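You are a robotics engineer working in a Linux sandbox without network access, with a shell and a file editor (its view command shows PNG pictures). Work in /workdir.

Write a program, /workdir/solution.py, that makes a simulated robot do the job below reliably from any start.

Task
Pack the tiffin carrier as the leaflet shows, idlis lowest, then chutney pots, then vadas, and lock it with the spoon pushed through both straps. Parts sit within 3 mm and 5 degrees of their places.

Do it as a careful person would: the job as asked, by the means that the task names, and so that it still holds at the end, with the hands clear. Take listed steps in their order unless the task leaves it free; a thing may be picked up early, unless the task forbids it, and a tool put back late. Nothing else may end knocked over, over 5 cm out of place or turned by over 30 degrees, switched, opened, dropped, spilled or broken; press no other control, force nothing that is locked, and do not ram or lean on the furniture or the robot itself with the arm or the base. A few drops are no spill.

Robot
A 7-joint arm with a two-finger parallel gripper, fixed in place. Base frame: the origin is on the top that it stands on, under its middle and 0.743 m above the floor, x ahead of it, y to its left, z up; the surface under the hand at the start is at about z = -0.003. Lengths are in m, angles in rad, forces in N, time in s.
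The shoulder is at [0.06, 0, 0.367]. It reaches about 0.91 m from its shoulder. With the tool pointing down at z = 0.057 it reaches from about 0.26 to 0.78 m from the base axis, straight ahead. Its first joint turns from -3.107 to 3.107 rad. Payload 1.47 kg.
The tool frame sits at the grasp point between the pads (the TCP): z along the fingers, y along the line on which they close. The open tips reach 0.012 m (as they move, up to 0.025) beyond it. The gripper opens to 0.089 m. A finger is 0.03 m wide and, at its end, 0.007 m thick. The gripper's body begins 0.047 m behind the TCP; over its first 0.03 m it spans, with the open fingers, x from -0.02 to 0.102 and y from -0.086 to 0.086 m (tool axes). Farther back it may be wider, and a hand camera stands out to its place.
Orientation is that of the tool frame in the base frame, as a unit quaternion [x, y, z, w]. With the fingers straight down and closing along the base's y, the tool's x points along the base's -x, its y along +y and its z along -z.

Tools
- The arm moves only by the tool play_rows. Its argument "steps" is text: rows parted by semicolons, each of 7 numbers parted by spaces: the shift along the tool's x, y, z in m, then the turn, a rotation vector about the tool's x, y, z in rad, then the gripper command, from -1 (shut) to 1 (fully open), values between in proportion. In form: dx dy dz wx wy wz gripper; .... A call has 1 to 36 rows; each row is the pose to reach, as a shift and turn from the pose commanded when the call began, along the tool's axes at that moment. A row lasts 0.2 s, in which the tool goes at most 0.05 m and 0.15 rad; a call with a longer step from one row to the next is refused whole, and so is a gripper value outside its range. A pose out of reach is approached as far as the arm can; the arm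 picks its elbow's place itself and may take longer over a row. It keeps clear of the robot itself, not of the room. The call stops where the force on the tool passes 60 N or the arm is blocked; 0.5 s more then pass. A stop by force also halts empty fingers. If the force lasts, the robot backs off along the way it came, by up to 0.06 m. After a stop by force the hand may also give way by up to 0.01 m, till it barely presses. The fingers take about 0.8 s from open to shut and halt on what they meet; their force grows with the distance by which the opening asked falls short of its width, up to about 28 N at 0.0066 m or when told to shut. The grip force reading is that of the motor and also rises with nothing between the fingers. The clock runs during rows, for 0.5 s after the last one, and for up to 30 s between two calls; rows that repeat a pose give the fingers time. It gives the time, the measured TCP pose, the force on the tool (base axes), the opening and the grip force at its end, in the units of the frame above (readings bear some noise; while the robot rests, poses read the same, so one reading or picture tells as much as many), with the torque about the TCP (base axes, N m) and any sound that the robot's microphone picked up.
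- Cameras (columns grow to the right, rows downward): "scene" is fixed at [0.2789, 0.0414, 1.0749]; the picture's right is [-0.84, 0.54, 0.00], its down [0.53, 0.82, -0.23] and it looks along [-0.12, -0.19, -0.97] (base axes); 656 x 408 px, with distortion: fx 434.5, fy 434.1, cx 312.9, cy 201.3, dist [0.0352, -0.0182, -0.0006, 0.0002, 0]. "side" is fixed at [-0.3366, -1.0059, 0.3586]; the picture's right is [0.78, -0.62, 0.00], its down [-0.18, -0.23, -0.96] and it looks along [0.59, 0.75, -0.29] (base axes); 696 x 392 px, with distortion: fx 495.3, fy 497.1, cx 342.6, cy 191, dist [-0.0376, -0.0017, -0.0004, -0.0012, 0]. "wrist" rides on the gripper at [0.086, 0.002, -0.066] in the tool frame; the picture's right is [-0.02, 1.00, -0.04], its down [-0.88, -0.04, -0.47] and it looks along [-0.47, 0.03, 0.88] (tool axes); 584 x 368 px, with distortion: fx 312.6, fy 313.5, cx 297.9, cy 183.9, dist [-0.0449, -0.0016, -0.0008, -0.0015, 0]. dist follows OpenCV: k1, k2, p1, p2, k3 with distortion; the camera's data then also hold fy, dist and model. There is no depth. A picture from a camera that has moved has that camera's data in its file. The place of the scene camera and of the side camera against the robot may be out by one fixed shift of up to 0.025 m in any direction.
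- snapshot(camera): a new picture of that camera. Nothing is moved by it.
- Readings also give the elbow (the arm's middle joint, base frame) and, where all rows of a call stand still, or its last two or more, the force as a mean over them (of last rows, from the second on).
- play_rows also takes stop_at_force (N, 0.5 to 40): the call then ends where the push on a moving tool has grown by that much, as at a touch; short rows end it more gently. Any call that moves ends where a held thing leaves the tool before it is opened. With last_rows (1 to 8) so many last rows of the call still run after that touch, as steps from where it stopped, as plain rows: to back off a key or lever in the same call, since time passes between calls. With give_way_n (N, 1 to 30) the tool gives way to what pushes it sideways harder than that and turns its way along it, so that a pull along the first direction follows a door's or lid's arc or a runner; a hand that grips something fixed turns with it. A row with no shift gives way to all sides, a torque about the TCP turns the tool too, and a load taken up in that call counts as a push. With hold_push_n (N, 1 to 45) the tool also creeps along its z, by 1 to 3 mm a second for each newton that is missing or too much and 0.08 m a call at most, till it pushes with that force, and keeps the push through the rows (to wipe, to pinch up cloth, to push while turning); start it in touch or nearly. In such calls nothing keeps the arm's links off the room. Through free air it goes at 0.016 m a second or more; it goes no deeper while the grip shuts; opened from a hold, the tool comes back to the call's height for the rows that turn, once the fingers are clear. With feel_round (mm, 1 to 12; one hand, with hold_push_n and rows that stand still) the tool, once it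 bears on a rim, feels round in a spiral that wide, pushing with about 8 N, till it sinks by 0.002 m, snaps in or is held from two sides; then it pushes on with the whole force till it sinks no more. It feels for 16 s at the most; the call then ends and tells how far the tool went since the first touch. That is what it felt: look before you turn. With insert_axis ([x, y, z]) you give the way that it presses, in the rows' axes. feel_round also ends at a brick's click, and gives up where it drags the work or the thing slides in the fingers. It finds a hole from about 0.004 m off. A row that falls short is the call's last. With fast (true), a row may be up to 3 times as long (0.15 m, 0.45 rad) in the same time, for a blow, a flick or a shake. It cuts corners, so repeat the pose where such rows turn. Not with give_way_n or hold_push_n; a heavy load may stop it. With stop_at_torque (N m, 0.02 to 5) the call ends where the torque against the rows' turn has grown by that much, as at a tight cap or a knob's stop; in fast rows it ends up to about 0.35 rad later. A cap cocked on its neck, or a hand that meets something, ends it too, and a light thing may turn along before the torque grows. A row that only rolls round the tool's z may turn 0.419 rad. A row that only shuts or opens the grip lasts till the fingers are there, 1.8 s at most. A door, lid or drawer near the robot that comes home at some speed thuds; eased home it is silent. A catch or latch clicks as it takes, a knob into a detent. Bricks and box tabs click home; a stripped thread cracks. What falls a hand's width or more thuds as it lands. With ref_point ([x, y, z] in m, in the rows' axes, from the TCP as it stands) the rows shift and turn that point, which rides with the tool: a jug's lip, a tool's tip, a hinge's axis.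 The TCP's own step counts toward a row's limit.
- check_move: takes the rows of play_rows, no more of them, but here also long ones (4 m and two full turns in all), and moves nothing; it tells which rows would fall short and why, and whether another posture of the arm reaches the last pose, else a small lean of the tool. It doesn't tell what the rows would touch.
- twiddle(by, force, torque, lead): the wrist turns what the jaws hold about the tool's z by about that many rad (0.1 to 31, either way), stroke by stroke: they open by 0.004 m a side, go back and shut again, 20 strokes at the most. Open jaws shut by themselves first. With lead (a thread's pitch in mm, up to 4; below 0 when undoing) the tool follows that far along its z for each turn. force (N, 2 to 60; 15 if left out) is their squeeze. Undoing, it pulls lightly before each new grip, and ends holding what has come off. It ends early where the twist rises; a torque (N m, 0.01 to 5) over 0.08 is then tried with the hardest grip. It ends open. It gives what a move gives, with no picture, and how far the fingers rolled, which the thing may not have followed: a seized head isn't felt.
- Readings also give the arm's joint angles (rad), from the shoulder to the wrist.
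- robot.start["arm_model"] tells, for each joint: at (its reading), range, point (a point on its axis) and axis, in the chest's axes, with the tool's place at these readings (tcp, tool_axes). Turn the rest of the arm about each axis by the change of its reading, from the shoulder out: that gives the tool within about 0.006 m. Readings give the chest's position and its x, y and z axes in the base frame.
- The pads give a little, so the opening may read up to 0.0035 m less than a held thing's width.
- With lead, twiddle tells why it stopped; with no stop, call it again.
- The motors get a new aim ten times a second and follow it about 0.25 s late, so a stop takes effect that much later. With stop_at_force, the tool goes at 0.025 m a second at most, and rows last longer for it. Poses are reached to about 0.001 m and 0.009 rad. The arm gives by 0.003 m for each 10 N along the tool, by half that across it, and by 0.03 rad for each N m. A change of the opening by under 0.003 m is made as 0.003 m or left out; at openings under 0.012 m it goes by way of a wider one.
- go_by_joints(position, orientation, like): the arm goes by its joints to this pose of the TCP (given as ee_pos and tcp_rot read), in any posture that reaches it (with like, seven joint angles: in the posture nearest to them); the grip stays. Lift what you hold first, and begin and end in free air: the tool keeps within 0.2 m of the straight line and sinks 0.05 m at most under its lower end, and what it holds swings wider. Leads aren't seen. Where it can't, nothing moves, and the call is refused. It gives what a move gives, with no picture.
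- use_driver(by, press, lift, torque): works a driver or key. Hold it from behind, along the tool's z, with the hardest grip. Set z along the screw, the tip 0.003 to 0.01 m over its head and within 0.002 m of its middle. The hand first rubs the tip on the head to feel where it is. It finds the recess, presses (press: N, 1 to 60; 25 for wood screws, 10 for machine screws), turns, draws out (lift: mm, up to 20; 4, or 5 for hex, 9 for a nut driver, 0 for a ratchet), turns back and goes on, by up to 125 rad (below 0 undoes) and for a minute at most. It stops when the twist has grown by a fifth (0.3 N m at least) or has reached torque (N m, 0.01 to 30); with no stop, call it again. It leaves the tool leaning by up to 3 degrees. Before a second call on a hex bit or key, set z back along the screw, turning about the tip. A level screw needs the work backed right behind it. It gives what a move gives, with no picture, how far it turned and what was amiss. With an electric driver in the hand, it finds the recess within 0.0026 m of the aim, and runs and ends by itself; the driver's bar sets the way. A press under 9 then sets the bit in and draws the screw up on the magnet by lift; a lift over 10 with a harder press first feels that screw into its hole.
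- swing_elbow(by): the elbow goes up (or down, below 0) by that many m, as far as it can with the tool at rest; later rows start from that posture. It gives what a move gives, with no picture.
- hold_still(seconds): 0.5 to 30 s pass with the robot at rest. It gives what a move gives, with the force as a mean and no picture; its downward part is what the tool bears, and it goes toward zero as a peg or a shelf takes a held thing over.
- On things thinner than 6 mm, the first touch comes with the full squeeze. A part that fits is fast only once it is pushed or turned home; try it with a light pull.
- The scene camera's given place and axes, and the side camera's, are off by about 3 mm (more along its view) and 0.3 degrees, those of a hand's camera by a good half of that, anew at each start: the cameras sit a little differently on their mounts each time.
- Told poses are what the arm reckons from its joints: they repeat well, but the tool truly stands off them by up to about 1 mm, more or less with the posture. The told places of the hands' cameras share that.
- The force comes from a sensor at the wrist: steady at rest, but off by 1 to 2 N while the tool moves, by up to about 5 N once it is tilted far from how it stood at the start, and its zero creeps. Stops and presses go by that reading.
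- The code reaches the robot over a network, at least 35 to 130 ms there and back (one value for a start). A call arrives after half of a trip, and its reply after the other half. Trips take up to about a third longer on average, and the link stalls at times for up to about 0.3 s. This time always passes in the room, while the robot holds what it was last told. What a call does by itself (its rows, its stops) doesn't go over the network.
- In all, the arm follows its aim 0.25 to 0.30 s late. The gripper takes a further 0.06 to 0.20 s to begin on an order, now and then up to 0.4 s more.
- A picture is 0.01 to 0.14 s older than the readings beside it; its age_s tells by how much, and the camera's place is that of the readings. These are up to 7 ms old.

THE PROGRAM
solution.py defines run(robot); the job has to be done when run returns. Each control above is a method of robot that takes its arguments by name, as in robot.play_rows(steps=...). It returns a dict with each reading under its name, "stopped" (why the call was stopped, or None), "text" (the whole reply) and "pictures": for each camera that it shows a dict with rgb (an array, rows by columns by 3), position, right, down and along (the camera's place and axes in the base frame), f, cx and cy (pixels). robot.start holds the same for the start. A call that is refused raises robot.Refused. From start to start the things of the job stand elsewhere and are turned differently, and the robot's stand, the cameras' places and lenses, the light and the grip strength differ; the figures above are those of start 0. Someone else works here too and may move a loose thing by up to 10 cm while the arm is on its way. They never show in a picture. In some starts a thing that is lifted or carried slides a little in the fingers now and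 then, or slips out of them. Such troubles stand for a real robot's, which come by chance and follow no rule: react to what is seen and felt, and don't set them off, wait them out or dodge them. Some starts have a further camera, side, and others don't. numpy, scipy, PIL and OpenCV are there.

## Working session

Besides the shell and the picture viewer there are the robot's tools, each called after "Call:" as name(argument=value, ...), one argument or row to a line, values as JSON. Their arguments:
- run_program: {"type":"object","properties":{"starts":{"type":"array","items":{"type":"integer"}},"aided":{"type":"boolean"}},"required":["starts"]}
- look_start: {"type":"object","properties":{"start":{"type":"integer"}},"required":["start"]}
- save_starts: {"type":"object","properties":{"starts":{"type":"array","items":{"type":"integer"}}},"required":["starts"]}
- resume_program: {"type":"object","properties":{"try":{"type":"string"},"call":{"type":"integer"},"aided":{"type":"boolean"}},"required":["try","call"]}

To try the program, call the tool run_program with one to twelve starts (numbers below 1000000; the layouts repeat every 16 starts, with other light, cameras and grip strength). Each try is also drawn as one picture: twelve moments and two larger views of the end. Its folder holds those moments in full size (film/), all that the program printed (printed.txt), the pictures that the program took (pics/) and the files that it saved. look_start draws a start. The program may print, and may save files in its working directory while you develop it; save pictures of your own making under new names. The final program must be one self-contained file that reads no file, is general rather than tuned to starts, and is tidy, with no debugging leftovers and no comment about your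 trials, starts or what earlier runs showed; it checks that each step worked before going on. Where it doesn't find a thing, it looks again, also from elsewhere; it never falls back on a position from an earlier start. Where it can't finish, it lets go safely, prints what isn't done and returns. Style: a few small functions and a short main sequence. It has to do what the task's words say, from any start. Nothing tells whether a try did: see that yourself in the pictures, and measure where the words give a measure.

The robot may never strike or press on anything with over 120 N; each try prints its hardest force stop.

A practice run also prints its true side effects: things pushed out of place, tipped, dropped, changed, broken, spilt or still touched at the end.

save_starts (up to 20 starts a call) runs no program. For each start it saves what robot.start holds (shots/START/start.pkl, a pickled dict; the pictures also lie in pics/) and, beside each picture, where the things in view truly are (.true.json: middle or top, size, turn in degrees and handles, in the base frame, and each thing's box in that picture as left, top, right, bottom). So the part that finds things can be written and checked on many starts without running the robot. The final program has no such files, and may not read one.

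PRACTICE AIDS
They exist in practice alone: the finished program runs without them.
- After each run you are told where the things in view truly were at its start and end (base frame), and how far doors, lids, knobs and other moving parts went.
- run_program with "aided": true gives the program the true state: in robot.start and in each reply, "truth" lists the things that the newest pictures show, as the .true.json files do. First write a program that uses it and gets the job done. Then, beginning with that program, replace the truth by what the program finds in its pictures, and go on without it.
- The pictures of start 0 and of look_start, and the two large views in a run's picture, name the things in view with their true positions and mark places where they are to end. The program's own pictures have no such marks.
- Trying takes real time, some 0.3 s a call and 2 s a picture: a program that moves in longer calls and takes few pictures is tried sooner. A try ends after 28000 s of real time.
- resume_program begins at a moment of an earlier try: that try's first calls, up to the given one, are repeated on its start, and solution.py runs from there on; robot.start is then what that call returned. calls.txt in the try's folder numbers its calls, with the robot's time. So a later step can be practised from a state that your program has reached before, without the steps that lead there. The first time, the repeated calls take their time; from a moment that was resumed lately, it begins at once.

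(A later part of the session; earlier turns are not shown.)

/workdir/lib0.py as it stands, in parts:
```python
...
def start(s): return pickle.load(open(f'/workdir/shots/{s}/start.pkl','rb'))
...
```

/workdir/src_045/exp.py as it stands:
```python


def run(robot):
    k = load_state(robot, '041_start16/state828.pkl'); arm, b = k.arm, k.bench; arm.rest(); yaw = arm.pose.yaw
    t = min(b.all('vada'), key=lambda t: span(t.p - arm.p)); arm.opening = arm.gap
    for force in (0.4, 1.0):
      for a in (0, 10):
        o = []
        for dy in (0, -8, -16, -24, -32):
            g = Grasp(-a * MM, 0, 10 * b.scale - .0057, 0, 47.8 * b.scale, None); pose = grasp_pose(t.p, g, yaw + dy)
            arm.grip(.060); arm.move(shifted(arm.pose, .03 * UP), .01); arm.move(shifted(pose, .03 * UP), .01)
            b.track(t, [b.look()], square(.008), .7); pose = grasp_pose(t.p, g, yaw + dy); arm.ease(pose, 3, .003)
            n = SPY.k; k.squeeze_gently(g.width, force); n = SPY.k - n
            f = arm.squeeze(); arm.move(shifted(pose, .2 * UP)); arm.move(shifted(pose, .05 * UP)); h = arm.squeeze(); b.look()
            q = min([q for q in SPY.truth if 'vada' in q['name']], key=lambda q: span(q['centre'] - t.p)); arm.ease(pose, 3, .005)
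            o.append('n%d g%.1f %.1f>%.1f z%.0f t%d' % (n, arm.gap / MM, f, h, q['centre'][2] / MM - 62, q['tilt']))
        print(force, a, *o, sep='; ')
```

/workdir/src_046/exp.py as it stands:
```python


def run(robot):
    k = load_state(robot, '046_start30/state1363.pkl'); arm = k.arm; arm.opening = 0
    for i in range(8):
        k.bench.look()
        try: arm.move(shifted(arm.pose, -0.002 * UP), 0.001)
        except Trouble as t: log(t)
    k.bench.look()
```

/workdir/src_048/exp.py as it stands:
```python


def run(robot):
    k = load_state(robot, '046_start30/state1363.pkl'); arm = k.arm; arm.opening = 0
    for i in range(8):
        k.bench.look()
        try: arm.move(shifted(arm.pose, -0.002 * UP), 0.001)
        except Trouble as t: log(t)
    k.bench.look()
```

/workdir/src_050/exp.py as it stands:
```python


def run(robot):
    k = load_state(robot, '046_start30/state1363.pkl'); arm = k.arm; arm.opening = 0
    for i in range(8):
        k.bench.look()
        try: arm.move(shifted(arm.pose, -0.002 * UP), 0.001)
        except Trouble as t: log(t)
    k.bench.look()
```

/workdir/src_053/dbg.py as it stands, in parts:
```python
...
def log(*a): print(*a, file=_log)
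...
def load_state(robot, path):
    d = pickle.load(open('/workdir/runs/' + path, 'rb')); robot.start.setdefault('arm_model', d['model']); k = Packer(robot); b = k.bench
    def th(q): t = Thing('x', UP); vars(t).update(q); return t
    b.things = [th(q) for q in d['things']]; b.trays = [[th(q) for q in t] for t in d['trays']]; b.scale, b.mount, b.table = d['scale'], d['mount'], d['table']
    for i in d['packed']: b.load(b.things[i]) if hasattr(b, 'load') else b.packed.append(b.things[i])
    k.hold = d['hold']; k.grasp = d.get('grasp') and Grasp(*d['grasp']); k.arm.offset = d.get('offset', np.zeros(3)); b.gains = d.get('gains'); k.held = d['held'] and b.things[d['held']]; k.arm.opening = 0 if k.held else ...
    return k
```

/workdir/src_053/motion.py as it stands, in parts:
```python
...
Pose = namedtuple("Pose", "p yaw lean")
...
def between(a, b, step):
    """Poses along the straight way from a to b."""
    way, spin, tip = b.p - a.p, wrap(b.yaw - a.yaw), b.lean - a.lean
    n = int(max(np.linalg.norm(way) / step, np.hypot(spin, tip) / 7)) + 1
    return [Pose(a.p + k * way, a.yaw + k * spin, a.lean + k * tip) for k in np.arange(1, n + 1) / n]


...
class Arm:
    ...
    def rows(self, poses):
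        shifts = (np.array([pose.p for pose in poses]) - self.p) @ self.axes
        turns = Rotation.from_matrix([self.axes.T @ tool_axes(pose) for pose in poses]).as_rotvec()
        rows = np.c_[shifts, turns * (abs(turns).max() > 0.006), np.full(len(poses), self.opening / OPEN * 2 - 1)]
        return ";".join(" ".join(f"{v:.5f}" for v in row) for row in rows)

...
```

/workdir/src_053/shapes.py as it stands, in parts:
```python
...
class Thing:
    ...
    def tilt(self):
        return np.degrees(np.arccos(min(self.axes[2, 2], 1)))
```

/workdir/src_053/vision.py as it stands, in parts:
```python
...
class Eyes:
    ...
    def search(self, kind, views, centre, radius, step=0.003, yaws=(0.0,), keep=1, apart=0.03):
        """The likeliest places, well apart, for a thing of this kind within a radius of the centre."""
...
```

```bash
cd /workdir && cat src/exp.py; ls runs/054_start144/state*.pkl | tail -3; sed -n 1018,1026p runs/054_start144/calls.txt | cut -c1-400; grep -c REFUSED runs/05[014]_*/log.txt; grep -h "would fall short" runs/05[014]_*/log.txt | cut -c1-330 | sed -E 's/#[0-9]+//' | sort | uniq -c | sort -rn | head -20
```

```text
def run(robot):
    name = '051_start128/state779.pkl' if robot.start['ee_pos'][1] < -.12 else '050_start125/state68.pkl'
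    k = load_state(robot, name); todo = list(steps())[len(k.bench.packed) - 1:]
    k.bench.carrier.p, k.bench.carrier.axes = k.bench.frame.p, k.bench.frame.axes
    for kind, place in todo:
        if kind in ('tin', 'lid'): k.pack(kind, place)
runs/054_start144/state770.pkl
runs/054_start144/state888.pkl
runs/054_start144/state978.pkl
1018 1546.6 s play_rows
1019 1548.1 s play_rows
1020 1549.4 s play_rows
1021 1551.2 s play_rows
1022 1552.3 s play_rows
1023 1553.1 s play_rows
1024 1554.3 s hold_still
1025 1555.5 s hold_still
1026 1555.7 s snapshot
runs/050_start102/log.txt:0
runs/050_start108/log.txt:0
runs/050_start112/log.txt:51
runs/050_start113/log.txt:1
runs/050_start114/log.txt:0
runs/050_start116/log.txt:3
runs/050_start117/log.txt:0
runs/050_start118/log.txt:0
runs/050_start119/log.txt:3
runs/050_start120/log.txt:4
runs/050_start121/log.txt:0
runs/050_start125/log.txt:4
runs/051_start108/log.txt:0
runs/051_start122/log.txt:0
runs/051_start123/log.txt:7
runs/051_start124/log.txt:0
runs/051_start126/log.txt:2
runs/051_start127/log.txt:0
runs/051_start128/log.txt:86
runs/051_start129/log.txt:1
runs/051_start130/log.txt:0
runs/051_start131/log.txt:10
runs/051_start132/log.txt:3
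runs/051_start133/log.txt:0
runs/054_start134/log.txt:0
runs/054_start135/log.txt:2
runs/054_start136/log.txt:5
runs/054_start137/log.txt:0
runs/054_start141/log.txt:0
runs/054_start144/log.txt:51
runs/054_start145/log.txt:2
runs/054_start146/log.txt:0
runs/054_start147/log.txt:1
runs/054_start148/log.txt:1
runs/054_start149/log.txt:1
runs/054_start163/log.txt:14
      1     check_move would fall short: row 8, 9, 10, 11, 12, 13, 14 (row 8: the arm would meet the robot's body; short by 0.008 m and 0.0 rad; another posture of the arm reaches the last pose)
      1     check_move would fall short: row 1, 2, 3, 4, 5, 6, 7, 8, 20 (row 1: the arm would meet the robot's body; short by 0.017 m and 0.0 rad; another posture of the arm reaches the last pose)
```

```bash
cd /workdir && cat > src/exp.py <<'E'
def run(robot):
    k = load_state(robot, '054_start144/state978.pkl'); arm = k.arm
    print(robot.start['text'][:600])
    here = arm.pose
    for goal in (Pose(np.array([.19, -.252, .33]), 126, 6), Pose(np.array([.195, -.249, .37]), 114, 4), Pose(np.array([.207, -.242, .37]), 91, 0), Pose(np.array([.24, -.29, .33]), 91, 0), Pose(np.array([.17, -.262, .33]), 91, 0)):
        r = robot.check_move(steps=arm.rows(between(here, goal, 0.01)))
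        print(r['text'][:300])
    r = robot.play_rows(steps=arm.rows(between(here, Pose(np.array([.19, -.252, .33]), 126, 6), 0.01)))
    print(r['text'][:900])
E
./mk task.py exp.py dbg.py; grep -B1 -A2 REFUSED runs/054_start144/log.txt | grep -v REFUSED | grep -v check_move | sed -E 's/ F \[[^]]*\] M \[[^]]*\]//' | cut -c1-150 | head -60
```

```text
   #2 play 2 t2 [  -7.8 -481.3  329.8] y0.1 l-0.0 r0.0 g88.8/0.1 q [-1.6  0.1 -0.1  2.   0.   1.1  1.4] 
   #3 go_b  t4 [  82.9 -278.8  329.9] y9.6 l0.0 r-0.3 g88.8/0.1 q [-2.2 -0.8  0.6  2.6  0.4  1.3  1.1] 
--
   #6 snap s000
   #7 go_b  t9 [ 154.9 -263.6  329.7] y109.6 l19.9 r0.2 g88.8/0.0 q [-1.8 -1.1  0.5  2.9  0.6  1.1 -0.5] 
--
   #63 play 4 t122 [ 209.4 -247.3  330.3] y121.8 l0.1 r0.1 g88.8/0.0 q [-0.5 -0.7 -0.5  2.6 -0.3  1.2  0.3] 
   #64 go_b  t126 [ 153.2 -263.8  329.9] y-166.4 l18.2 r-0.1 g88.8/0.1 q [-2.2 -0.8  0.6  2.6  0.7  1.5 -2.2] 
--
   #104 play 4 t193 [ 162.  -261.2  331.3] y-108.2 l12.0 r-0.1 g88.8/0.0 q [-0.4 -0.7 -0.7  2.5 -0.3  1.4 -2.1] 
   #105 go_b  t196 [ 153.5 -264.2  329.6] y-166.0 l18.1 r-0.1 g88.8/0.0 q [-2.2 -0.8  0.6  2.6  0.7  1.5 -2.2] 
--
   #161 play 4 t278 [ 226.6 -260.3  331.7] y136.6 l12.1 r0.1 g88.8/0.0 q [ 1.3  1.  -2.5  2.7  0.7  1.2 -0.9] 
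   #162 go_b  t284 [ 152.4 -264.5  329.4] y-166.4 l18.0 r-0.1 g88.8/0.0 q [-2.2 -0.8  0.6  2.6  0.7  1.5 -2.2] 
--
   #219 play 4 t366 [ 229.3 -222.8  330.4] y-113.3 l6.1 r0.1 g88.8/0.0 q [-0.2 -0.8 -0.6  2.6 -0.3  1.3 -1.8] 
   #220 go_b  t370 [ 153.2 -264.6  330. ] y-166.2 l17.9 r0.1 g88.8/0.1 q [-2.2 -0.8  0.6  2.6  0.7  1.5 -2.2] 
--
   #307 play 4 t502 [ 197.6 -243.6  329.8] y136.9 l-13.9 r0.1 g88.8/0.0 q [-1.  -0.5 -0.   2.4 -0.1  1.4 -0.2] 
   #308 go_b  t505 [ 153.3 -264.3  330. ] y-166.3 l17.8 r0.1 g88.8/0.0 q [-2.2 -0.8  0.6  2.6  0.7  1.5 -2.2] 
--
   #368 play 4 t599 [ 187.2 -263.4  330.7] y-133.2 l-13.8 r0.0 g88.8/0.1 q [-0.1 -0.9 -0.6  2.6 -0.7  1.4 -1.2] 
   #369 go_b  t603 [ 153.1 -263.5  330.3] y-166.3 l17.9 r0.1 g88.8/0.1 q [-2.2 -0.8  0.6  2.6  0.7  1.5 -2.2] 
--
   #411 play 4 t668 [ 267.  -262.6  331.3] y-108.1 l11.9 r0.1 g88.8/0.1 q [-0.9 -0.4 -0.1  2.4  0.1  1.3 -2.3] 
   #412 go_b  t671 [ 153.5 -264.3  329.8] y-166.2 l18.1 r0.1 g88.8/0.1 q [-2.2 -0.8  0.6  2.6  0.7  1.5 -2.2] 
--
   #447 play 4 t720 [ 209.  -246.5  330.1] y121.8 l0.1 r0.1 g88.8/0.0 q [-0.2 -0.8 -0.6  2.6 -0.5  1.3  0.4] 
   #448 go_b  t724 [ 153.1 -264.3  329.6] y-166.6 l18.2 r0.0 g88.8/0.0 q [-2.2 -0.8  0.6  2.6  0.7  1.5 -2.2] 
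--
   #468 play 4 t757 [ 270. -239.  330.] y91.9 l-0.2 r-0.0 g88.8/0.0 q [-0.8 -0.5 -0.   2.5 -0.   1.1  0.7] 
   #469 go_b  t761 [ 153.2 -264.1  330.1] y-166.1 l18.0 r-0.0 g88.8/0.0 q [-2.2 -0.8  0.6  2.6  0.7  1.5 -2.2] 
--
   #507 play 4 t819 [ 223.  -265.3  330.4] y106.6 l-0.1 r-0.1 g88.8/0.1 q [-1.  -0.6 -0.   2.5 -0.   1.2  0.3] 
   #508 go_b  t823 [ 153.  -263.9  329.9] y-166.5 l17.8 r-0.2 g88.8/0.0 q [-2.2 -0.8  0.6  2.6  0.7  1.5 -2.2] 
--
   #547 play 4 t882 [ 224.  -227.7  331. ] y-113.3 l5.8 r0.1 g88.8/0.0 q [-0.2 -0.8 -0.6  2.6 -0.4  1.3 -1.8] 
   #548 go_b  t885 [ 152.9 -264.6  329.5] y-166.3 l18.0 r-0.0 g88.8/0.1 q [-2.2 -0.8  0.6  2.6  0.7  1.5 -2.2] 
--
   #587 play 4 t943 [ 184.9 -251.1  330.9] y-178.4 l-0.0 r0.1 g88.4/0.0 q [-0.4 -0.8 -0.6  2.6 -0.5  1.3 -0.7] 
   #588 go_b  t946 [ 152.9 -264.1  329.3] y-166.5 l18.0 r0.0 g88.4/0.0 q [-2.2 -0.8  0.6  2.6  0.7  1.5 -2.2] 
--
   #631 play 4 t1009 [ 150.5 -267.1  330.1] y111.8 l-14.9 r-0.1 g88.8/0.0 q [-1.2 -0.4 -0.   2.4 -0.   1.4 -0. ] 
   #632 go_b  t1012 [ 153.2 -263.9  329.9] y-166.3 l18.0 r0.2 g88.8/0.1 q [-2.2 -0.8  0.6  2.6  0.7  1.5 -2.2] 
--
   #686 play 4 t1088 [ 223.2 -266.5  330.1] y116.4 l0.0 r0.0 g88.8/0.1 q [-1.  -0.6 -0.   2.5 -0.   1.2  0.1] 
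   #687 go_b  t1092 [ 153.2 -264.1  329.9] y-166.5 l18.1 r-0.2 g88.8/0.0 q [-2.2 -0.8  0.6  2.6  0.7  1.5 -2.2] 
--
   #765 play 4 t1195 [ 229.3 -222.4  330.9] y-113.4 l5.9 r0.0 g88.4/0.1 q [-0.2 -0.8 -0.7  2.6 -0.4  1.3 -1.7] 
   #766 go_b  t1198 [ 153.7 -264.4  329.9] y-166.4 l18.0 r-0.1 g88.4/0.0 q [-2.2 -0.8  0.6  2.6  0.7  1.5 -2.2] 
--
   #809 play 4 t1260 [ 183.4 -251.6  330.9] y-178.4 l-0.0 r0.2 g88.8/0.1 q [-0.3 -0.9 -0.6  2.6 -0.5  1.3 -0.7] 
   #810 go_b  t1264 [ 152.8 -264.7  329.9] y-166.3 l17.8 r0.1 g88.8/0.0 q [-2.2 -0.8  0.6  2.6  0.7  1.5 -2.2] 
--
   #845 play 4 t1310 [ 223.  -265.1  330.9] y111.3 l0.2 r0.1 g88.8/0.1 q [-1.  -0.6  0.   2.5  0.   1.2  0.2] 
   #846 go_b  t1314 [ 152.5 -264.2  330.1] y-166.3 l18.0 r0.2 g88.8/0.0 q [-2.2 -0.8  0.6  2.6  0.7  1.5 -2.2] 
--
   #883 play 4 t1361 [ 225.2 -272.   331. ] y111.2 l-0.0 r0.2 g88.8/0.0 q [-1.  -0.5  0.   2.5  0.   1.2  0.2] 
   #884 go_b  t1365 [ 152.8 -264.1  329.7] y-166.3 l17.8 r0.1 g88.8/0.1 q [-2.2 -0.8  0.6  2.6  0.7  1.5 -2.2] 
--
```

Call:
resume_program(
  try="054_start144",
  call=1020,
)

```text
start 144: the program ran to its end; ended at 1544 s after 6 calls; force stops 0; side effects: none; picture: runs/055_start144/film.png
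truly, at the start (base frame, m): tiffin frame middle [0.207, -0.243, 0.09], turned 92.0 degrees; tiffin tin middle [0.211, -0.036, 0.025], turned 81.0 degrees; tiffin tin middle [0.359, -0.068, 0.025], turned 123.0 degrees; tiffin tin middle [0.236, 0.112, 0.025], turned 77.0 degrees; tiffin lid middle [0.391, 0.086, 0.016], turned -177.0 degrees; idli middle [0.349, -0.362, 0.007], turned 166.0 degrees; idli middle [0.176, -0.411, 0.012], turned -160.0 degrees; idli middle [0.126, -0.527, 0.012], turned -76.0 degrees; idli middle [0.274, -0.607, 0.012], turned -150.0 degrees; chutney pot middle [0.299, -0.531, 0.017], turned -64.0 degrees; chutney pot middle [0.236, -0.675, 0.017], turned -174.0 degrees; chutney pot middle [0.17, -0.63, 0.017], turned -138.0 degrees; vada middle [0.242, -0.453, 0.012], turned 174.0 degrees; vada middle [0.215, -0.548, 0.012], turned 16.0 degrees; vada middle [0.104, -0.608, 0.012], turned 32.0 degrees; tiffin handle middle [0.084, -0.494, 0.027], turned 67.0 degrees
truly, at the end (base frame, m): tiffin frame middle [0.207, -0.243, 0.09], turned 92.0 degrees; tiffin tin middle [0.208, -0.242, 0.111], turned -7.0 degrees; tiffin tin middle [0.208, -0.241, 0.025], turned -75.0 degrees; tiffin tin middle [0.208, -0.242, 0.068], turned -22.0 degrees; tiffin lid middle [0.207, -0.242, 0.144], turned -85.0 degrees; idli middle [0.349, -0.362, 0.007], turned 166.0 degrees; idli middle [0.183, -0.219, 0.018], turned -92.0 degrees; idli middle [0.232, -0.216, 0.018], turned 31.0 degrees; idli middle [0.234, -0.265, 0.018], turned -148.0 degrees; chutney pot middle [0.223, -0.213, 0.066], turned 68.0 degrees; chutney pot middle [0.225, -0.271, 0.066], turned -172.0 degrees; chutney pot middle [0.175, -0.243, 0.066], turned -57.0 degrees;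 vada middle [0.176, -0.244, 0.104], turned -110.0 degrees; vada middle [0.172, -0.462, 0.012], turned 16.0 degrees; vada middle [0.227, -0.273, 0.104], turned 54.0 degrees; tiffin handle middle [0.208, -0.244, 0.186], turned 92.0 degrees
time_s: 1540.6
ee_pos: [0.2077, -0.2429, 0.3275]
tcp_rot: [0.718, -0.696, 0.0, 0.001]
force: [-0.4, -0.6, -0.1]
moment: [0.08, -0.05, -0.02]
finger_gap: 0.0888
finger_force: 0.1
joint angles: [-0.998, -0.661, -0.021, 2.616, -0.017, 1.187, 0.531]
elbow: [-0.016, 0.116, 0.631]
joints allow a turn about the tool's z of: [3.84, -4.887]
chest position: [0.0001, -0.0001, 0.3669]
chest axes: [[1.0, 0.0, 0.0], [0.0, 1.0, 0.0], [0.0, 0.0, 1.0]]
every row is in reach
every row is in reach
every row is in reach
every row is in reach
every row is in reach
time_s: 1543.5
ee_pos: [0.1899, -0.2519, 0.3294]
tcp_rot: [0.889, -0.455, 0.048, 0.022]
force: [0.2, -0.6, 0.3]
moment: [0.1, 0.04, -0.01]
finger_gap: 0.0888
finger_force: 0.1
joint angles: [-1.456, -0.803, 0.29, 2.69, 0.267, 1.145, -0.394]
elbow: [0.055, 0.176, 0.6071]
joints allow a turn about the tool's z of: [4.363, 0.0]
chest position: [0.0001, -0.0001, 0.3669]
chest axes: [[1.0, 0.0, 0.0], [0.0, 1.0, 0.0], [0.0, 0.0, 1.0]]
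```

```bash
cd /workdir && python3 -c "
from PIL import Image
im=Image.open('runs/054_start144/film.png'); print(im.size); w,h=im.size; im.crop((0,int(h*0.58),w,h)).save('/tmp/a.png')"; ls runs/054_start144/film | head -20
```

```text
(1280, 1000)
00_0s.png
01_50s.png
02_120s.png
03_196s.png
04_277s.png
05_382s.png
06_528s.png
07_727s.png
08_946s.png
09_1166s.png
10_1361s.png
11_1561s.png
```

View /workdir/runs/054_start144/film.png

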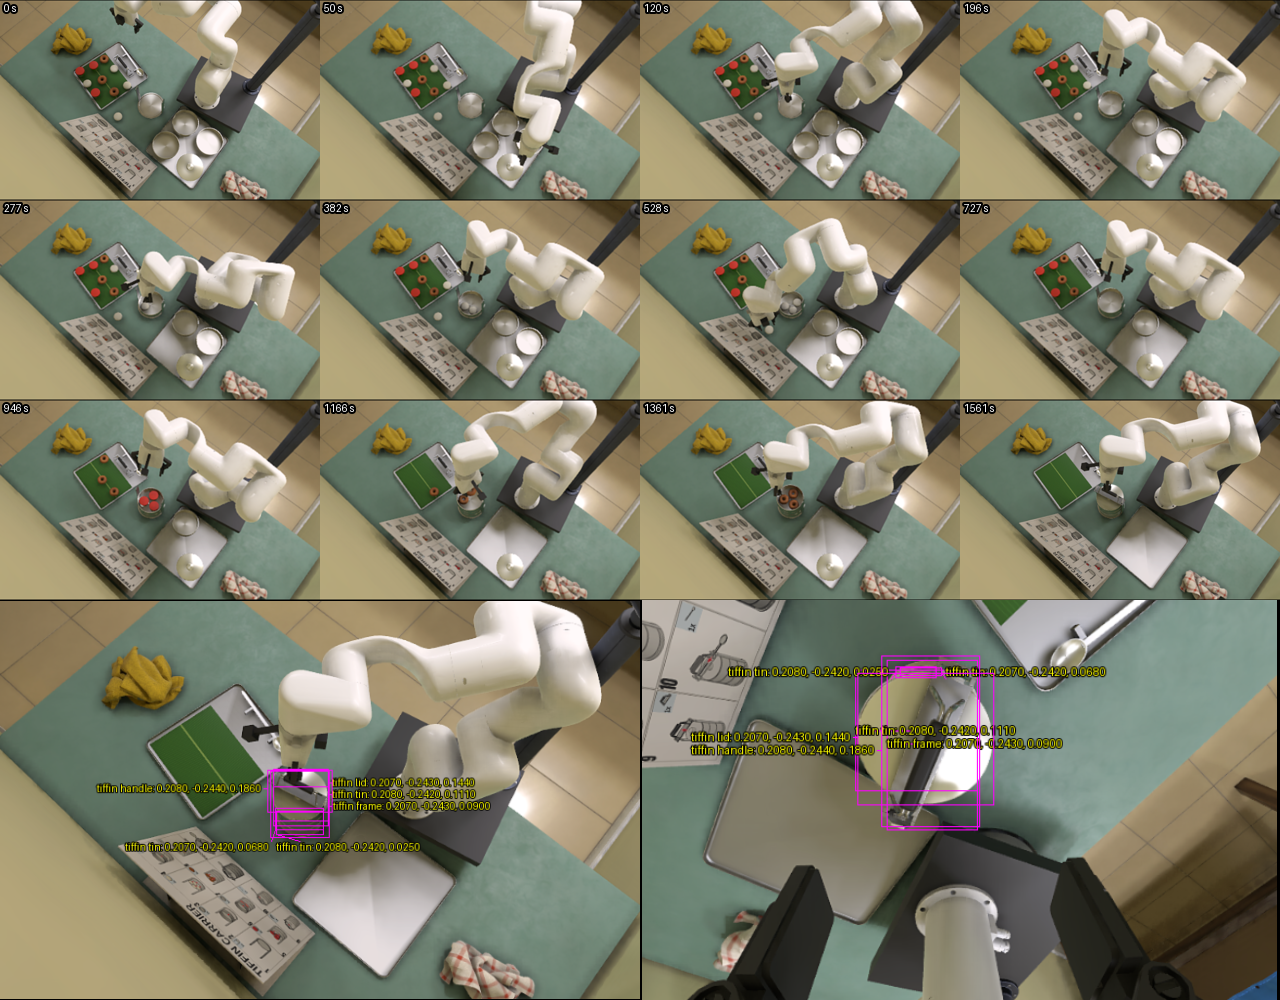

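```bash
cd /workdir && grep -n -E "^(PLAN|TROUBLE|LOST|find_again|STATE|sides|RESULT)" runs/054_start163/log.txt | sed -n '1,200p' | grep -v STATE | cut -c1-210 | grep -E "pot|lid|spoon|sides|TROUBLE|find_again"
```

```text
58:sides {np.int64(0): 15.8, np.int64(-23): 24.3, np.int64(23): 23.2, np.int64(180): 321.0, np.int64(157): 339.8, np.int64(203): 276.1}
205:TROUBLE the idli does not go in
237:find_again [idli[ 363.6 -293.    -0.9] y0.0 t0.0 s0.83]
832:PLAN pot[ 358.8 -357.5   -2.6] y-0.0 t0.0 s0.69 c7.9 [0.006  0.     0.0152 0.     0.05  ] [130.      0.014 195.      0.   ]
884:RESULT pot seen [-0.1 -0.9  0. ] 0.9 TRUE [ 0.2 -1.7  0. ] 1.7 tilt0
886:PLAN pot[ 313.4 -175.7   -2.6] y-0.0 t0.0 s0.70 c5.6 [  0.       0.       0.0167 -14.       0.05  ] [145.      0.014 150.      0.   ]
899:LOST pot[ 313.5 -175.4   -2.6] y-0.0 t0.0 s0.34 by [0.2 0.2 0. ] ERR [ 0.5 -0.4 -1.6] tilt0 was0.35 +0
900:TROUBLE the pot is not where it was
923:find_again [pot[ 313.8 -175.9   -0.8] y-0.0 t0.0 s0.69]
925:PLAN pot[ 313.8 -175.9   -2.6] y-0.0 t0.0 s0.34 c5.6 [  0.       0.       0.0167 -14.       0.05  ] [145.      0.014 150.      0.   ]
937:LOST pot[ 313.6 -175.6   -2.6] y-0.0 t0.0 s0.31 by [-0.   0.3  0. ] ERR [ 0.6 -0.6 -1.6] tilt0 was0.30 +0
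938:TROUBLE the pot is not where it was
961:find_again [pot[ 313.8 -175.9   -0.7] y-0.0 t0.0 s0.70]
963:PLAN pot[ 313.8 -175.9   -2.6] y-0.0 t0.0 s0.31 c5.6 [  0.       0.       0.0167 -14.       0.05  ] [145.      0.014 150.      0.   ]
975:LOST pot[ 313.5 -175.6   -2.6] y-0.0 t0.0 s0.30 by [-0.1  0.1  0. ] ERR [ 0.5 -0.6 -1.6] tilt0 was0.31 +0
976:TROUBLE the pot is not where it was
999:find_again [pot[ 314.  -175.9   -0.7] y-0.0 t0.0 s0.68]
1001:PLAN pot[ 314.  -175.9   -2.6] y-0.0 t0.0 s0.30 c5.6 [  0.       0.       0.0167 -14.       0.05  ] [145.      0.014 150.      0.   ]
1013:LOST pot[ 313.5 -175.5   -2.6] y-0.0 t0.0 s0.30 by [0.1 0.3 0. ] ERR [ 0.5 -0.5 -1.6] tilt0 was0.31 +0
1014:TROUBLE the pot is not where it was
1037:find_again [pot[ 314.  -175.9   -0.7] y-0.0 t0.0 s0.69]
1039:PLAN pot[ 314.  -175.9   -2.6] y-0.0 t0.0 s0.30 c5.6 [  0.       0.       0.0167 -14.       0.05  ] [145.      0.014 150.      0.   ]
1051:LOST pot[ 313.3 -175.5   -2.6] y-0.0 t0.0 s0.33 by [0.3 0.2 0. ] ERR [ 0.3 -0.5 -1.6] tilt0 was0.32 +0
1052:TROUBLE the pot is not where it was
1075:find_again [pot[ 313.9 -175.8   -0.4] y-0.0 t0.0 s0.69]
1077:PLAN pot[ 313.9 -175.8   -2.6] y-0.0 t0.0 s0.33 c5.6 [  0.       0.       0.0167 -14.       0.05  ] [145.      0.014 150.      0.   ]
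1130:RESULT pot seen [-0.9 -0.2 -0. ] 0.9 TRUE [-0.9 -0.7  0. ] 1.1 tilt0
1132:PLAN pot[ 208.1 -326.8   -2.6] y0.0 t0.0 s0.59 c7.6 [  0.006    0.       0.0167 -14.       0.05  ] [115.      0.014  95.      0.   ]
1188:RESULT pot seen [ 0.4 -0.8  0. ] 0.9 TRUE [ 0.7 -1.6  0. ] 1.7 tilt0
1710:PLAN lid[-287.2  164.5   -6.6] y0.0 t0.0 s0.35 c1.6 [  0.0016   0.       0.0178 -15.       0.0348] [330.      0.014 180.      0.   ]
1719:LOST lid[-289.4  164.    -6.6] y0.0 t0.0 s0.02 by [-2.1 -0.5 -0. ] ERR [-548.4 -247.    -4.6] tilt0 was-0.01 +0
1720:TROUBLE the lid is not where it was
1751:find_again []
1766:find_again []
1779:find_again []
1792:find_again [lid[260.  412.6  -3.7] y-0.0 t0.0 s0.37]
1794:PLAN lid[260.  412.6  -2.6] y-0.0 t0.0 s0.02 c1.6 [  0.0016   0.       0.0178 -15.       0.0348] [240.      0.014 180.      0.   ]
1853:RESULT lid seen [ 1.5 -1.9 -0. ] 2.4 TRUE [ 2.  -2.   0.1] 2.8 tilt0
1927:RESULT lid seen [ 1.  -0.8 -0. ] 1.3 TRUE [ 1.  -1.   0.1] 1.4 tilt0
1964:sides {np.int64(0): 27.2, np.int64(-23): 47.7, np.int64(23): 32.6}
1981:PLAN spoon[ 124.1 -312.    -2.6] y-87.6 t0.0 s0.41 c49.5 [-0.      0.      0.0102  0.      0.037 ] [180.      0.014 180.      0.   ]
2005:LOST spoon[ 125.7 -319.6   -2.6] y-86.9 t0.0 s0.11 by [-0.2  2.4 -0. ] no truth was0.10 +0
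2020:PLAN spoon[ 250.9 -423.6   -3.9] y-95.0 t3.0 s0.11 c22.4 [-0.      0.      0.0022  0.      0.037 ] [180.      0.014 180.      0.   ]
2336:TROUBLE the spoon does not go through the straps
2363:find_again [spoon[ 253.4 -417.    -2.9] y-94.6 t3.1 s0.57, spoon[ 253.3 -417.1   -2.7] y-94.7 t3.2 s0.57, spoon[ 253.4 -417.    -3. ] y-94.7 t3.0 s0.57]
2365:PLAN spoon[ 253.4 -417.    -3. ] y-94.7 t3.0 s0.30 c28.9 [  0.0023   0.       0.0065 -15.       0.037 ] [0.    0.014 0.    0.   ]
2576:RESULT spoon seen [-0.3  0.5 -1.5] 1.6 
```

```bash
cd /workdir && awk '/PLAN handle/{f=1} f' runs/054_start145/log.txt | grep -E "^(PLAN|TROUBLE|LOST|find_again|STATE|sides|RESULT|seat|SLID|track handle|NUDGE|shows)" | cut -c1-150
```

```text
PLAN handle[  51.9 -476.8   -6.8] y74.6 t0.0 s0.62 c0.1 [-0.      0.      0.0255  0.      0.0132] [0.    0.014 0.    0.   ]
track handle[  52.4 -476.6   -6.8] y74.7 t0.0 s0.66 by [0.5 0.2 0. ] ERR [-0.6  0.4  0.2] tilt0 dyaw-0.3 was0.58 +0
track handle[  52.5 -476.3   -6.8] y74.6 t0.0 s0.60 by [ 0.1  0.3 -0. ] ERR [-0.5  0.7  0.2] tilt0 dyaw-0.4 was0.57 +0
track handle[ 339.8 -260.2  182.6] y175.0 t8.7 s0.40 by [ 6.5 -1.5 -5.1] ERR [ 5.8 -1.2 -5.4] tilt0 dyaw-0.0 was0.26 +0
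SLID 0.41 ERR [ 5.8 -1.2 -5.4] tilt0 dyaw-0.0
shows 0.20 ERR [-0.1 -0.   0.2] tilt0 dyaw-0.3
seat 26.0 [ 0.9 -0.6  0.6]
track handle[ 333.9 -259.4  176. ] y175.1 t1.4 s0.42 by [-0.2 -0.  -0.8] ERR [ 0.9 -1.4  3. ] tilt9 dyaw0.1 was0.35 +0
seat 25.8 [ 1.  -0.6  0.2]
seat 24.5 [ 1.  -0.4  1.5]
seat 24.0 [ 1.4 -0.6  0.4]
seat 24.0 [ 0.8 -0.6  1.2]
seat 24.0 [ 1.3 -0.5  0.3]
seat 24.1 [0.2 0.  1.6]
seat 23.6 [ 1.1 -0.4  1.2]
seat 23.5 [ 1.5 -0.6  0.9]
seat 24.0 [ 0.5 -0.4  2. ]
seat 24.0 [ 0.2 -0.8  1.3]
seat 23.3 [ 1.2 -0.6  1.4]
seat 23.6 [ 1.2 -0.   0.8]
seat 23.7 [ 0.4 -0.6  1.6]
seat 23.7 [ 0.5 -0.3  1.6]
seat 23.5 [ 0.6 -0.8  2. ]
seat 23.7 [ 0.7 -0.4  1. ]
seat 23.2 [ 0.7 -0.8  1.2]
seat 23.4 [ 0.4 -0.6  1.6]
seat 23.2 [ 0.7 -0.7  1.4]
seat 23.5 [-0.  -0.5  1.5]
seat 22.9 [ 0.9 -1.1  1. ]
seat 23.1 [ 1.  -0.7  1.2]
seat 23.3 [ 0.5 -0.3  1.5]
seat 23.2 [ 1.2 -0.9  1.2]
seat 22.7 [ 1.2 -1.1  0.9]
seat 22.9 [ 0.8 -0.9  1.4]
seat 22.6 [ 0.2 -0.6  1.7]
TROUBLE the handle does not seat
find_again [handle[  51.3 -478.2   -6.1] y74.6 t0.0 s0.71]
STATE 1265
PLAN handle[  51.3 -478.2   -6.8] y74.6 t0.0 s0.42 c0.2 [-0.      0.      0.0255  0.      0.0132] [  0.      0.014 180.      0.   ]
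track handle[  51.8 -477.5   -6.8] y74.4 t0.0 s0.65 by [0.5 0.7 0. ] ERR [-0.2  0.5  0.2] tilt0 dyaw-0.6 was0.57 +0
track handle[  51.9 -477.5   -6.8] y74.4 t0.0 s0.60 by [0.1 0.1 0. ] ERR [-0.1  0.5  0.2] tilt0 dyaw-0.6 was0.59 +0
track handle[ 334.8 -259.6  189.4] y-5.1 t2.0 s0.44 by [ 1.4 -0.   0.9] ERR [0.8 0.4 1.4] tilt0 dyaw-0.1 was0.38 +0
shows 0.21 ERR [-0.1 -0.   0.2] tilt0 dyaw-0.3
seat 1.4 [ 1.2 -0.7 -0. ]
sides {np.int64(0): 3.4, np.int64(-23): 43.5, np.int64(23): 17.7}
track handle[ 333.3 -258.8  136.2] y-5.2 t0.0 s0.62 by [-0.9 -0.  -0. ] ERR [-0.7  0.2  0.2] tilt0 dyaw-0.2 was0.53 +0
RESULT handle seen [-0.9  0.3 -0. ] 0.9 TRUE [ 0.   0.  -0.3] 0.3 tilt0
STATE 1304
PLAN spoon[216.4 115.2  -2.8] y80.5 t0.0 s0.49 c29.0 [-0.0049  0.      0.0011 22.      0.032 ] [0.    0.007 0.    0.   ]
STATE 1332
PLAN spoon[324.1 153.7  -5. ] y84.0 t3.0 s0.50 c3.4 [-0.      0.      0.0002  0.      0.032 ] [180.      0.014 180.      0.   ]
shows 0.23 ERR [ 0.2 -0.1  0.2] tilt0 dyaw-0.3
RESULT spoon seen [-2.9 -1.  -1.5] 3.5 
NUDGE spoon [2.9 1.  0. ]
RESULT spoon seen [-2.9 -1.  -1.5] 3.4 
NUDGE spoon [2.9 1.  0. ]
RESULT spoon seen [-2.6 -0.6 -1.5] 3.1 
NUDGE spoon [2.6 0.6 0. ]
RESULT spoon seen [-2.8 -0.9 -1.5] 3.3 
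NUDGE spoon [2.8 0.9 0. ]
RESULT spoon seen [-2.8 -0.5 -1.5] 3.2 
```

```bash
cd /workdir && sed -n 890,900p runs/054_start163/log.txt | grep snap; sed -n 1080,1100p runs/054_start163/log.txt | grep -E "snap|track"; grep stock runs/054_start163/log.txt | cut -c1-110; cat t11.py | head -30
```

```text
   #680 snap s060
   #684 snap s061
   #830 snap s090
track pot[ 313.3 -175.5   -2.6] y-0.0 t0.0 s0.52 by [-0.5  0.2  0. ] ERR [ 0.3 -0.5 -1.6] tilt0 was0.48 +0
   #834 snap s091
track pot[ 313.4 -175.6   -2.6] y-0.0 t0.0 s0.34 by [ 0.1 -0.   0. ] ERR [ 0.4 -0.6 -1.6] tilt0 was0.33 +0
   #844 snap s092
track pot[225.9  23.4 213.9] y9.0 t0.2 s0.27 by [ 1.3 -0.4 -0.3] ERR [ 0.9  0.4 -0.1] tilt0 was0.03 +0
stock pot[ 313.4 -175.7   -2.6] y-0.0 t0.0 s0.70 ERR [ 0.4 -0.7 -1.6] tilt0
stock pot[ 358.8 -357.5   -2.6] y-0.0 t0.0 s0.69 ERR [-0.2 -1.5 -1.6] tilt0
stock pot[ 208.1 -326.8   -2.6] y0.0 t0.0 s0.59 ERR [ 0.1 -0.8 -1.6] tilt0
stock vada[ 284.1 -266.8   -2.6] y0.0 t0.0 s0.65 ERR [ 0.1 -0.8 -1.6] tilt0
stock vada[ 372.9 -197.7   -2.6] y-0.0 t0.0 s0.65 ERR [-0.1 -0.7 -1.6] tilt0
stock vada[ 274.4 -330.3   -2.6] y-0.0 t0.0 s0.62 ERR [-0.6 -1.3 -1.6] tilt0
stock tin[202.7 277.3  -2.6] y0.0 t0.0 s0.40 ERR [ 0.7  0.3 -0.6] tilt0
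stock tin[343.4 218.1  -2.6] y0.0 t0.0 s0.40 ERR [ 0.4  0.1 -0.6] tilt0
stock tin[400.  352.7  -2.6] y0.0 t0.0 s0.40 ERR [ 1.  -0.3 -0.6] tilt0
stock frame[252.1  10.   -6.6] y3.3 t0.0 s0.37 ERR [ 0.1 -0.  -1.6] tilt0 dyaw0.3
stock leaflet[472.1  10.   -6.6] y-3.0 t0.0 s0.76 no truth
stock spoon[ 124.1 -312.    -2.6] y-87.6 t0.0 s0.41 no truth
stock lid[-287.2  164.5   -6.6] y0.0 t0.0 s0.35 ERR [-546.2 -246.5   -4.6] tilt0
stock handle[   0.4 -292.3   -6.6] y75.6 t0.0 s0.44 ERR [ 0.4 -0.3 -1.6] tilt0 dyaw-0.4
stock idli[413.3  -8.   -6.6] y0.0 t0.0 s0.83 ERR [ 0.3 -0.  -1.6] tilt0
stock idli[ 363.3 -292.7   -2.6] y0.0 t0.0 s0.82 ERR [ 0.3 -0.7 -1.6] tilt0
stock idli[ 234.2 -149.5   -2.6] y-0.0 t0.0 s0.71 ERR [ 0.2 -0.5 -1.6] tilt0
stock idli[ 215.9 -262.7   -2.6] y-0.0 t0.0 s0.71 ERR [ 0.9 -0.7 -1.6] tilt0
from vt import *
def state(run,call):
    f=max((int(re.search(r'state(\d+)',f)[1]),f) for f in glob.glob(f'/workdir/runs/{run}/state*.pkl') if int(re.search(r"state(\d+)",f)[1])<=max(call,60))[1]
    d=L(f); b=bench(run)
    def th(q): t=m.Thing('x',m.UP); vars(t).update(q); return t
    b.things=[th(q) for q in d['things']]; b.packed=[b.things[i] for i in d['packed']]; b.mount,b.scale,b.table=d['mount'],d['scale'],d['table']; return b
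def moment(run,k):
    c=L(f'/workdir/runs/{run}/s{k:03d}.pkl'); b=state(run,c['call']); v=view(c,b.mount); shown=[]
    for kk,t,_ in tracks(run):
        if kk==k:
            near=[o for o in b.all(t.kind) if np.linalg.norm(o.p-t.p)<.015]
            if near: near[0].p,near[0].axes=t.p,t.axes; t=near[0]
            else: b.things.append(t)
            shown.append(t)
    return b,v,shown
if __name__=='__main__':
    ims=[]; crop=os.environ.get('CROP')
    for a in sys.argv[1:]:
        run,ks=a.split(':')
        for k in map(int,ks.split(',')):
            b,v,shown=moment(run,k); shown=shown or b.things
            ims.append(draw(v,shown[-1:] if crop=='l' else shown[:1],b,size=400,pad=25) if crop else draw(v,shown,b,float(os.environ.get('Z',1)),False))
    cv2.imwrite('/tmp/a.png',tile(ims,int(os.environ.get('N',3))))
```

```bash
cd /workdir && cat vt.py | head -40 && N=2 python3 t11.py 054_start163:60,61,91,92 && echo ok
```

```text
import sys,types,time,os
from lib0 import *
m=types.ModuleType('m'); 
def load(*parts):
    src=''.join(open(f'/workdir/src/{p}.py').read() for p in parts); open('/tmp/mm.py','w').write(src); exec(compile(src,'/tmp/mm.py','exec'),m.__dict__)
    m.Thing.__repr__=lambda s:'%s%s y%.1f t%.1f s%.2f'%(s.kind,np.round(s.p*1000,1),s.yaw,s.tilt,s.score)
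load('motion','shapes','vision','bench'); m.log=m.true_of=lambda *a:None
np.set_printoptions(precision=2,suppress=True,linewidth=170)
def view(c,mount=np.zeros(6),gains=(1,1,1)):
    a=types.SimpleNamespace(p=np.array(c['ee']),axes=Rot.from_quat(c['rot']).as_matrix(),gap=c['gap']); v=m.View(c,a,mount,gains); v.c=c; v.arm=a; return v
def things(T): return [m.Thing(t['name'].split()[-1],[*t['centre'][:2],t['foot_top_z'][0]],t['yaw']) for t in T]
def survey(r,idx=None):
    mt=np.load(f'/tmp/ba{r}.npy'); C=[L(f) for f in sorted(glob.glob(f'/workdir/runs/007_start{r}/s[0-9]*.pkl'))]
    T=truth(r); u=[t for t in T if 'frame' in t['name']][0]['size'][2]/175
    return [view(c,mt) for i,c in enumerate(C) if idx is None or i in idx],things(T),u
def draw(v,ths,u,zoom=3,crop=True,pad=8,size=None):
    U=[v.project(list(eyes(u).outline(t,v))[0]) for t in ths]; A=np.vstack(U); H,W=v.clear.shape
    x0,y0=np.clip(A.min(0)-pad,0,[W-20,H-20]).astype(int) if crop else (0,0); x1,y1=np.clip(A.max(0)+pad,20,[W,H]).astype(int) if crop else (W,H)
    if size: zoom=size/max(x1-x0,y1-y0)
    im=cv2.resize(((v.rgb[y0:y1,x0:x1,::-1]/255)**.75*255).astype(np.uint8),None,fx=zoom,fy=zoom,interpolation=cv2.INTER_CUBIC)
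    for p,ok in zip(A,v.clear.take(v.cells(*A.T))): cv2.circle(im,tuple((((p-[x0,y0]+.5)*zoom-.5)*16).clip(-1e6,1e6).astype(int).tolist()),18,(0,0,255) if ok else (255,0,0),-1,cv2.LINE_AA,4)
    return im
def eyes(u):
    if not np.isscalar(u): return u
    e=m.Eyes(None); e.scale=u; return e
def vortho(v,o,a,b,ur,vr,res,grid=.02,gamma=.8):
    c=dict(v.c); A=np.linalg.inv(v.lens)@v.matrix; c.update(position=v.p,right=A[0],down=A[1],along=A[2]); return ortho(c,o,a,b,ur,vr,res,grid,gamma)
def bench(run):
    d=L(f'/workdir/runs/{run}/bench.pkl'); st=L(f'/workdir/runs/{run}/start.pkl'); b=m.Bench(m.Arm(types.SimpleNamespace(start=st)))
    def th(q): t=m.Thing('x',m.UP); vars(t).update(q); return t
    b.things=[th(q) for q in d['things']]; b.trays=[[th(q) for q in t] for t in d['trays']]; b.scale,b.mount,b.table=d['scale'],d['mount'],d['table']; return b
def pics(run,mount,idx): return [view(L(f'/workdir/runs/{run}/s{i:03d}.pkl'),mount,m.balance(L(f'/workdir/runs/{run}/s000.pkl')['rgb'])) for i in idx]
def errs(b,T):
    TT=things(T); out=[]
    for k in m.COUNTS:
        E=[min((t.p-q.p for q in TT if q.kind==k),key=np.linalg.norm)*1000 for t in b.all(k) if k!='spoon']
        out.append('%s %.2f'%(k,min([t.score for t in b.all(k)]+[9]))+(' %.1f/%+.1f'%(m.span(np.array(E)).max(),np.mean(E,0)[2]) if E else ''))
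    f=[t for t in T if 'frame' in t['name']][0]
    return '; '.join(out)+' | sc%.3f tb%+.1f'%(b.scale/f['size'][2]*175,(b.table-f['foot_top_z'][0])*1000)
import re
ok
```

View /tmp/a.png

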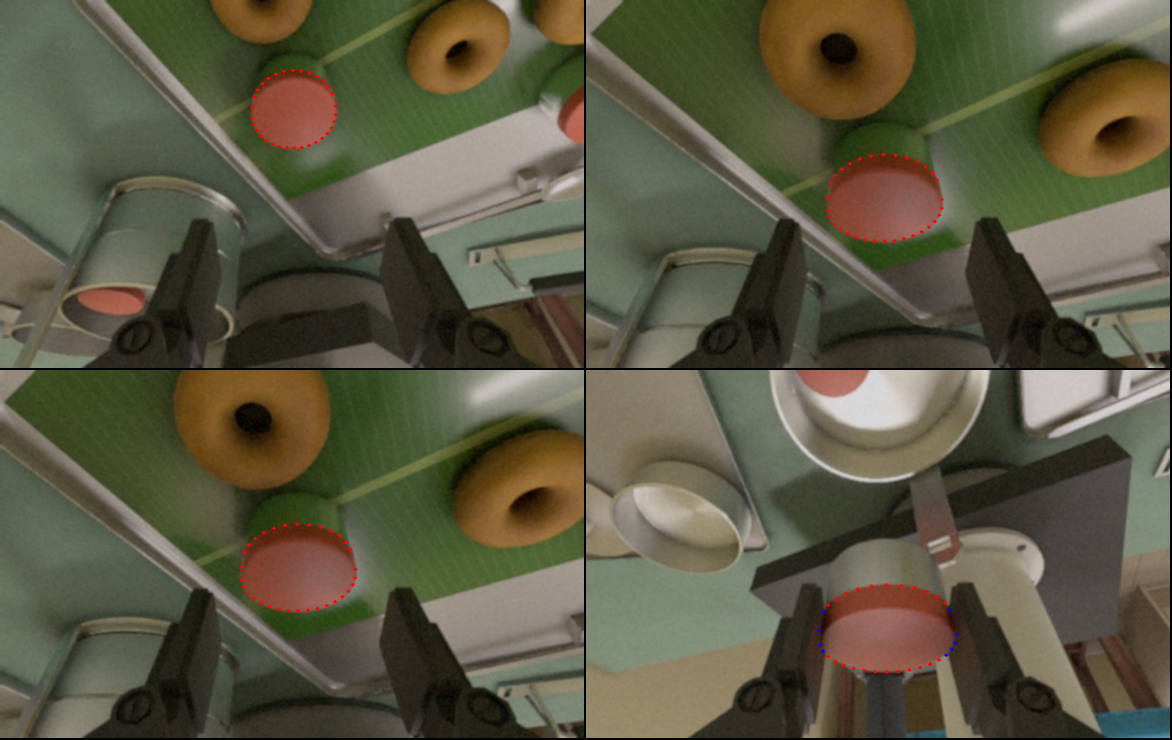

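```bash
cd /workdir && cat > t74.py <<'E'
import glob,re,sys,numpy as np
np.set_printoptions(precision=1,suppress=True)
kind=sys.argv[1]
for d in sorted(glob.glob('/workdir/runs/0[45]*_start*')):
    if not glob.glob(d+'/log.txt') or int(d.split('/')[-1][:3])<46: continue
    Ls=[l for l in open(d+'/log.txt') if not l.startswith('   ')]
    for i,l in enumerate(Ls):
        if l.startswith('SLID') and Ls[i-1].startswith('track '+kind):
            g=re.search(r't(\S+) s(\S+) by \[(.*?)\] ERR \[(.*?)\] tilt(\d+)',Ls[i-1])
            if not g: continue
            by,err=(np.array(g[k].split(),float) for k in (3,4))
            after=[]
            for q in Ls[i+1:i+40]:
                if q.startswith('seat'): after.append(q.split()[1])
                if q.startswith(('RESULT','TROUBLE')): break
            print(d.split('/')[-1][:3],d.split('start')[1],'2nd' if Ls[i-2].startswith('seat') else '   ','ratio',l.split()[1],'s',g[2],'est tilt',g[1],'true',g[5],'err before',err-by,'after',err,'seats',after[:3],len(after))
E
python3 t74.py handle
```

```text
046 32     ratio 0.36 s 0.47 est tilt 0.5 true 0 err before [-0.2 -0.1  6.2] after [ 0.  -0.1  0. ] seats ['1.2'] 1
046 33     ratio 0.38 s 0.33 est tilt 0.8 true 0 err before [ 0.4  0.3 -0.1] after [-0.4  0.5 -3.6] seats ['1.1'] 1
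048 101 2nd ratio 0.33 s 0.34 est tilt 0.8 true 0 err before [-1.9 -1.2  0.3] after [-1.6 -1.4 -3.6] seats ['20.5', '20.4', '1.6'] 3
048 104     ratio 0.47 s 0.45 est tilt 0.5 true 0 err before [ 0.1  0.6 -0.2] after [-0.   0.5 -2.7] seats ['0.7'] 1
048 109     ratio 0.35 s 0.41 est tilt 1.0 true 0 err before [-0.1  0.3  0.4] after [-0.3 -0.3 -2.7] seats ['1.1'] 1
048 111     ratio 0.41 s 0.44 est tilt 1.1 true 0 err before [-0.2  0.7  0.2] after [-0.5  0.9 -2.4] seats ['1.0'] 1
048 98     ratio 0.41 s 0.44 est tilt 0.4 true 0 err before [ 0.   0.2 -0.5] after [-0.   0.7 -3.4] seats ['1.4'] 1
049 102     ratio 0.39 s 0.39 est tilt 1.2 true 0 err before [-0.1  1.4  1.6] after [-0.2  2.3 -3.3] seats ['1.4'] 1
049 106     ratio 0.44 s 0.45 est tilt 1.4 true 0 err before [ 0.3  0.  -0.1] after [ 0.4  1.  -3.5] seats ['19.6', '19.8', '19.6'] 4
049 98     ratio 0.40 s 0.45 est tilt 0.6 true 0 err before [-0.5 -0.1 -1.1] after [-0.3 -0.3 -3.9] seats ['1.4'] 1
050 112     ratio 0.38 s 0.38 est tilt 0.6 true 0 err before [0.1 0.5 0.2] after [-0.2  0.4 -2.4] seats ['21.9', '1.4'] 2
050 113     ratio 0.40 s 0.37 est tilt 0.9 true 0 err before [ 0.  -0.5  0.2] after [-0.3 -1.  -2.8] seats ['1.9'] 1
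050 114     ratio 0.42 s 0.41 est tilt 0.9 true 0 err before [ 0.3 -0.1 -1.1] after [ 0.2  0.6 -3.7] seats ['22.8', '21.6', '21.7'] 4
050 118     ratio 0.39 s 0.41 est tilt 1.0 true 0 err before [-0.2  0.6 -0.2] after [ 0.   0.4 -2.8] seats ['1.1'] 1
050 120 2nd ratio 0.37 s 0.43 est tilt 0.8 true 0 err before [ 0.1  0.5 -0.6] after [-0.4  0.7 -3.1] seats ['1.3'] 1
050 125     ratio 0.38 s 0.43 est tilt 2.9 true 0 err before [-0.9  2.1  0. ] after [-0.8  1.9 -5.4] seats ['20.8', '11.9', '11.8'] 7
050 125 2nd ratio 0.39 s 0.40 est tilt 0.9 true 2 err before [-0.1  3.8 -3.4] after [ -1.5   4.9 -11.7] seats ['11.9', '11.8', '11.6'] 6
051 122     ratio 0.42 s 0.46 est tilt 0.8 true 0 err before [-0.3  0.2 -0.4] after [-0.5  0.4 -3.2] seats ['0.6'] 1
051 126     ratio 0.60 s 0.64 est tilt 3.5 true 0 err before [-0.4  0.2 -1.1] after [ 0.4  0.7 -5.1] seats ['22.2', '1.4'] 2
051 127 2nd ratio 0.33 s 0.49 est tilt 0.2 true 0 err before [ 0.  -0.3  5.2] after [-0.2 -0.2 -0.9] seats ['0.5'] 1
051 130     ratio 0.44 s 0.44 est tilt 3.0 true 0 err before [0.5 0.3 0.2] after [ 1.2  0.6 -2.5] seats ['0.9'] 1
051 132     ratio 0.40 s 0.44 est tilt 0.3 true 0 err before [-1.1 -0.9  1.6] after [-1.1 -1.3 -1.7] seats ['0.6'] 1
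054 135 2nd ratio 0.36 s 0.48 est tilt 2.1 true 0 err before [-2.1 -0.9 -0.3] after [-0.9 -1.7 -4.5] seats ['0.7'] 1
054 136     ratio 0.32 s 0.36 est tilt 0.3 true 0 err before [-0.6  0.9 -0.1] after [-0.7  1.7 -4.3] seats ['2.1'] 1
054 137     ratio 0.40 s 0.44 est tilt 1.2 true 0 err before [-0.9  0.6 -0.4] after [-1.2  0.4 -3. ] seats ['1.3'] 1
054 141     ratio 0.20 s 0.32 est tilt 1.2 true 0 err before [-0.2  0.5  5.2] after [-0.3  0.   1.2] seats ['2.0'] 1
054 144 2nd ratio 0.44 s 0.42 est tilt 0.4 true 0 err before [ 0.1  0.1 -0.3] after [ 0.1  0.2 -3.5] seats ['1.3'] 1
054 145     ratio 0.41 s 0.40 est tilt 8.7 true 0 err before [-0.7  0.3 -0.3] after [ 5.8 -1.2 -5.4] seats ['26.0', '25.8', '24.5'] 28
```

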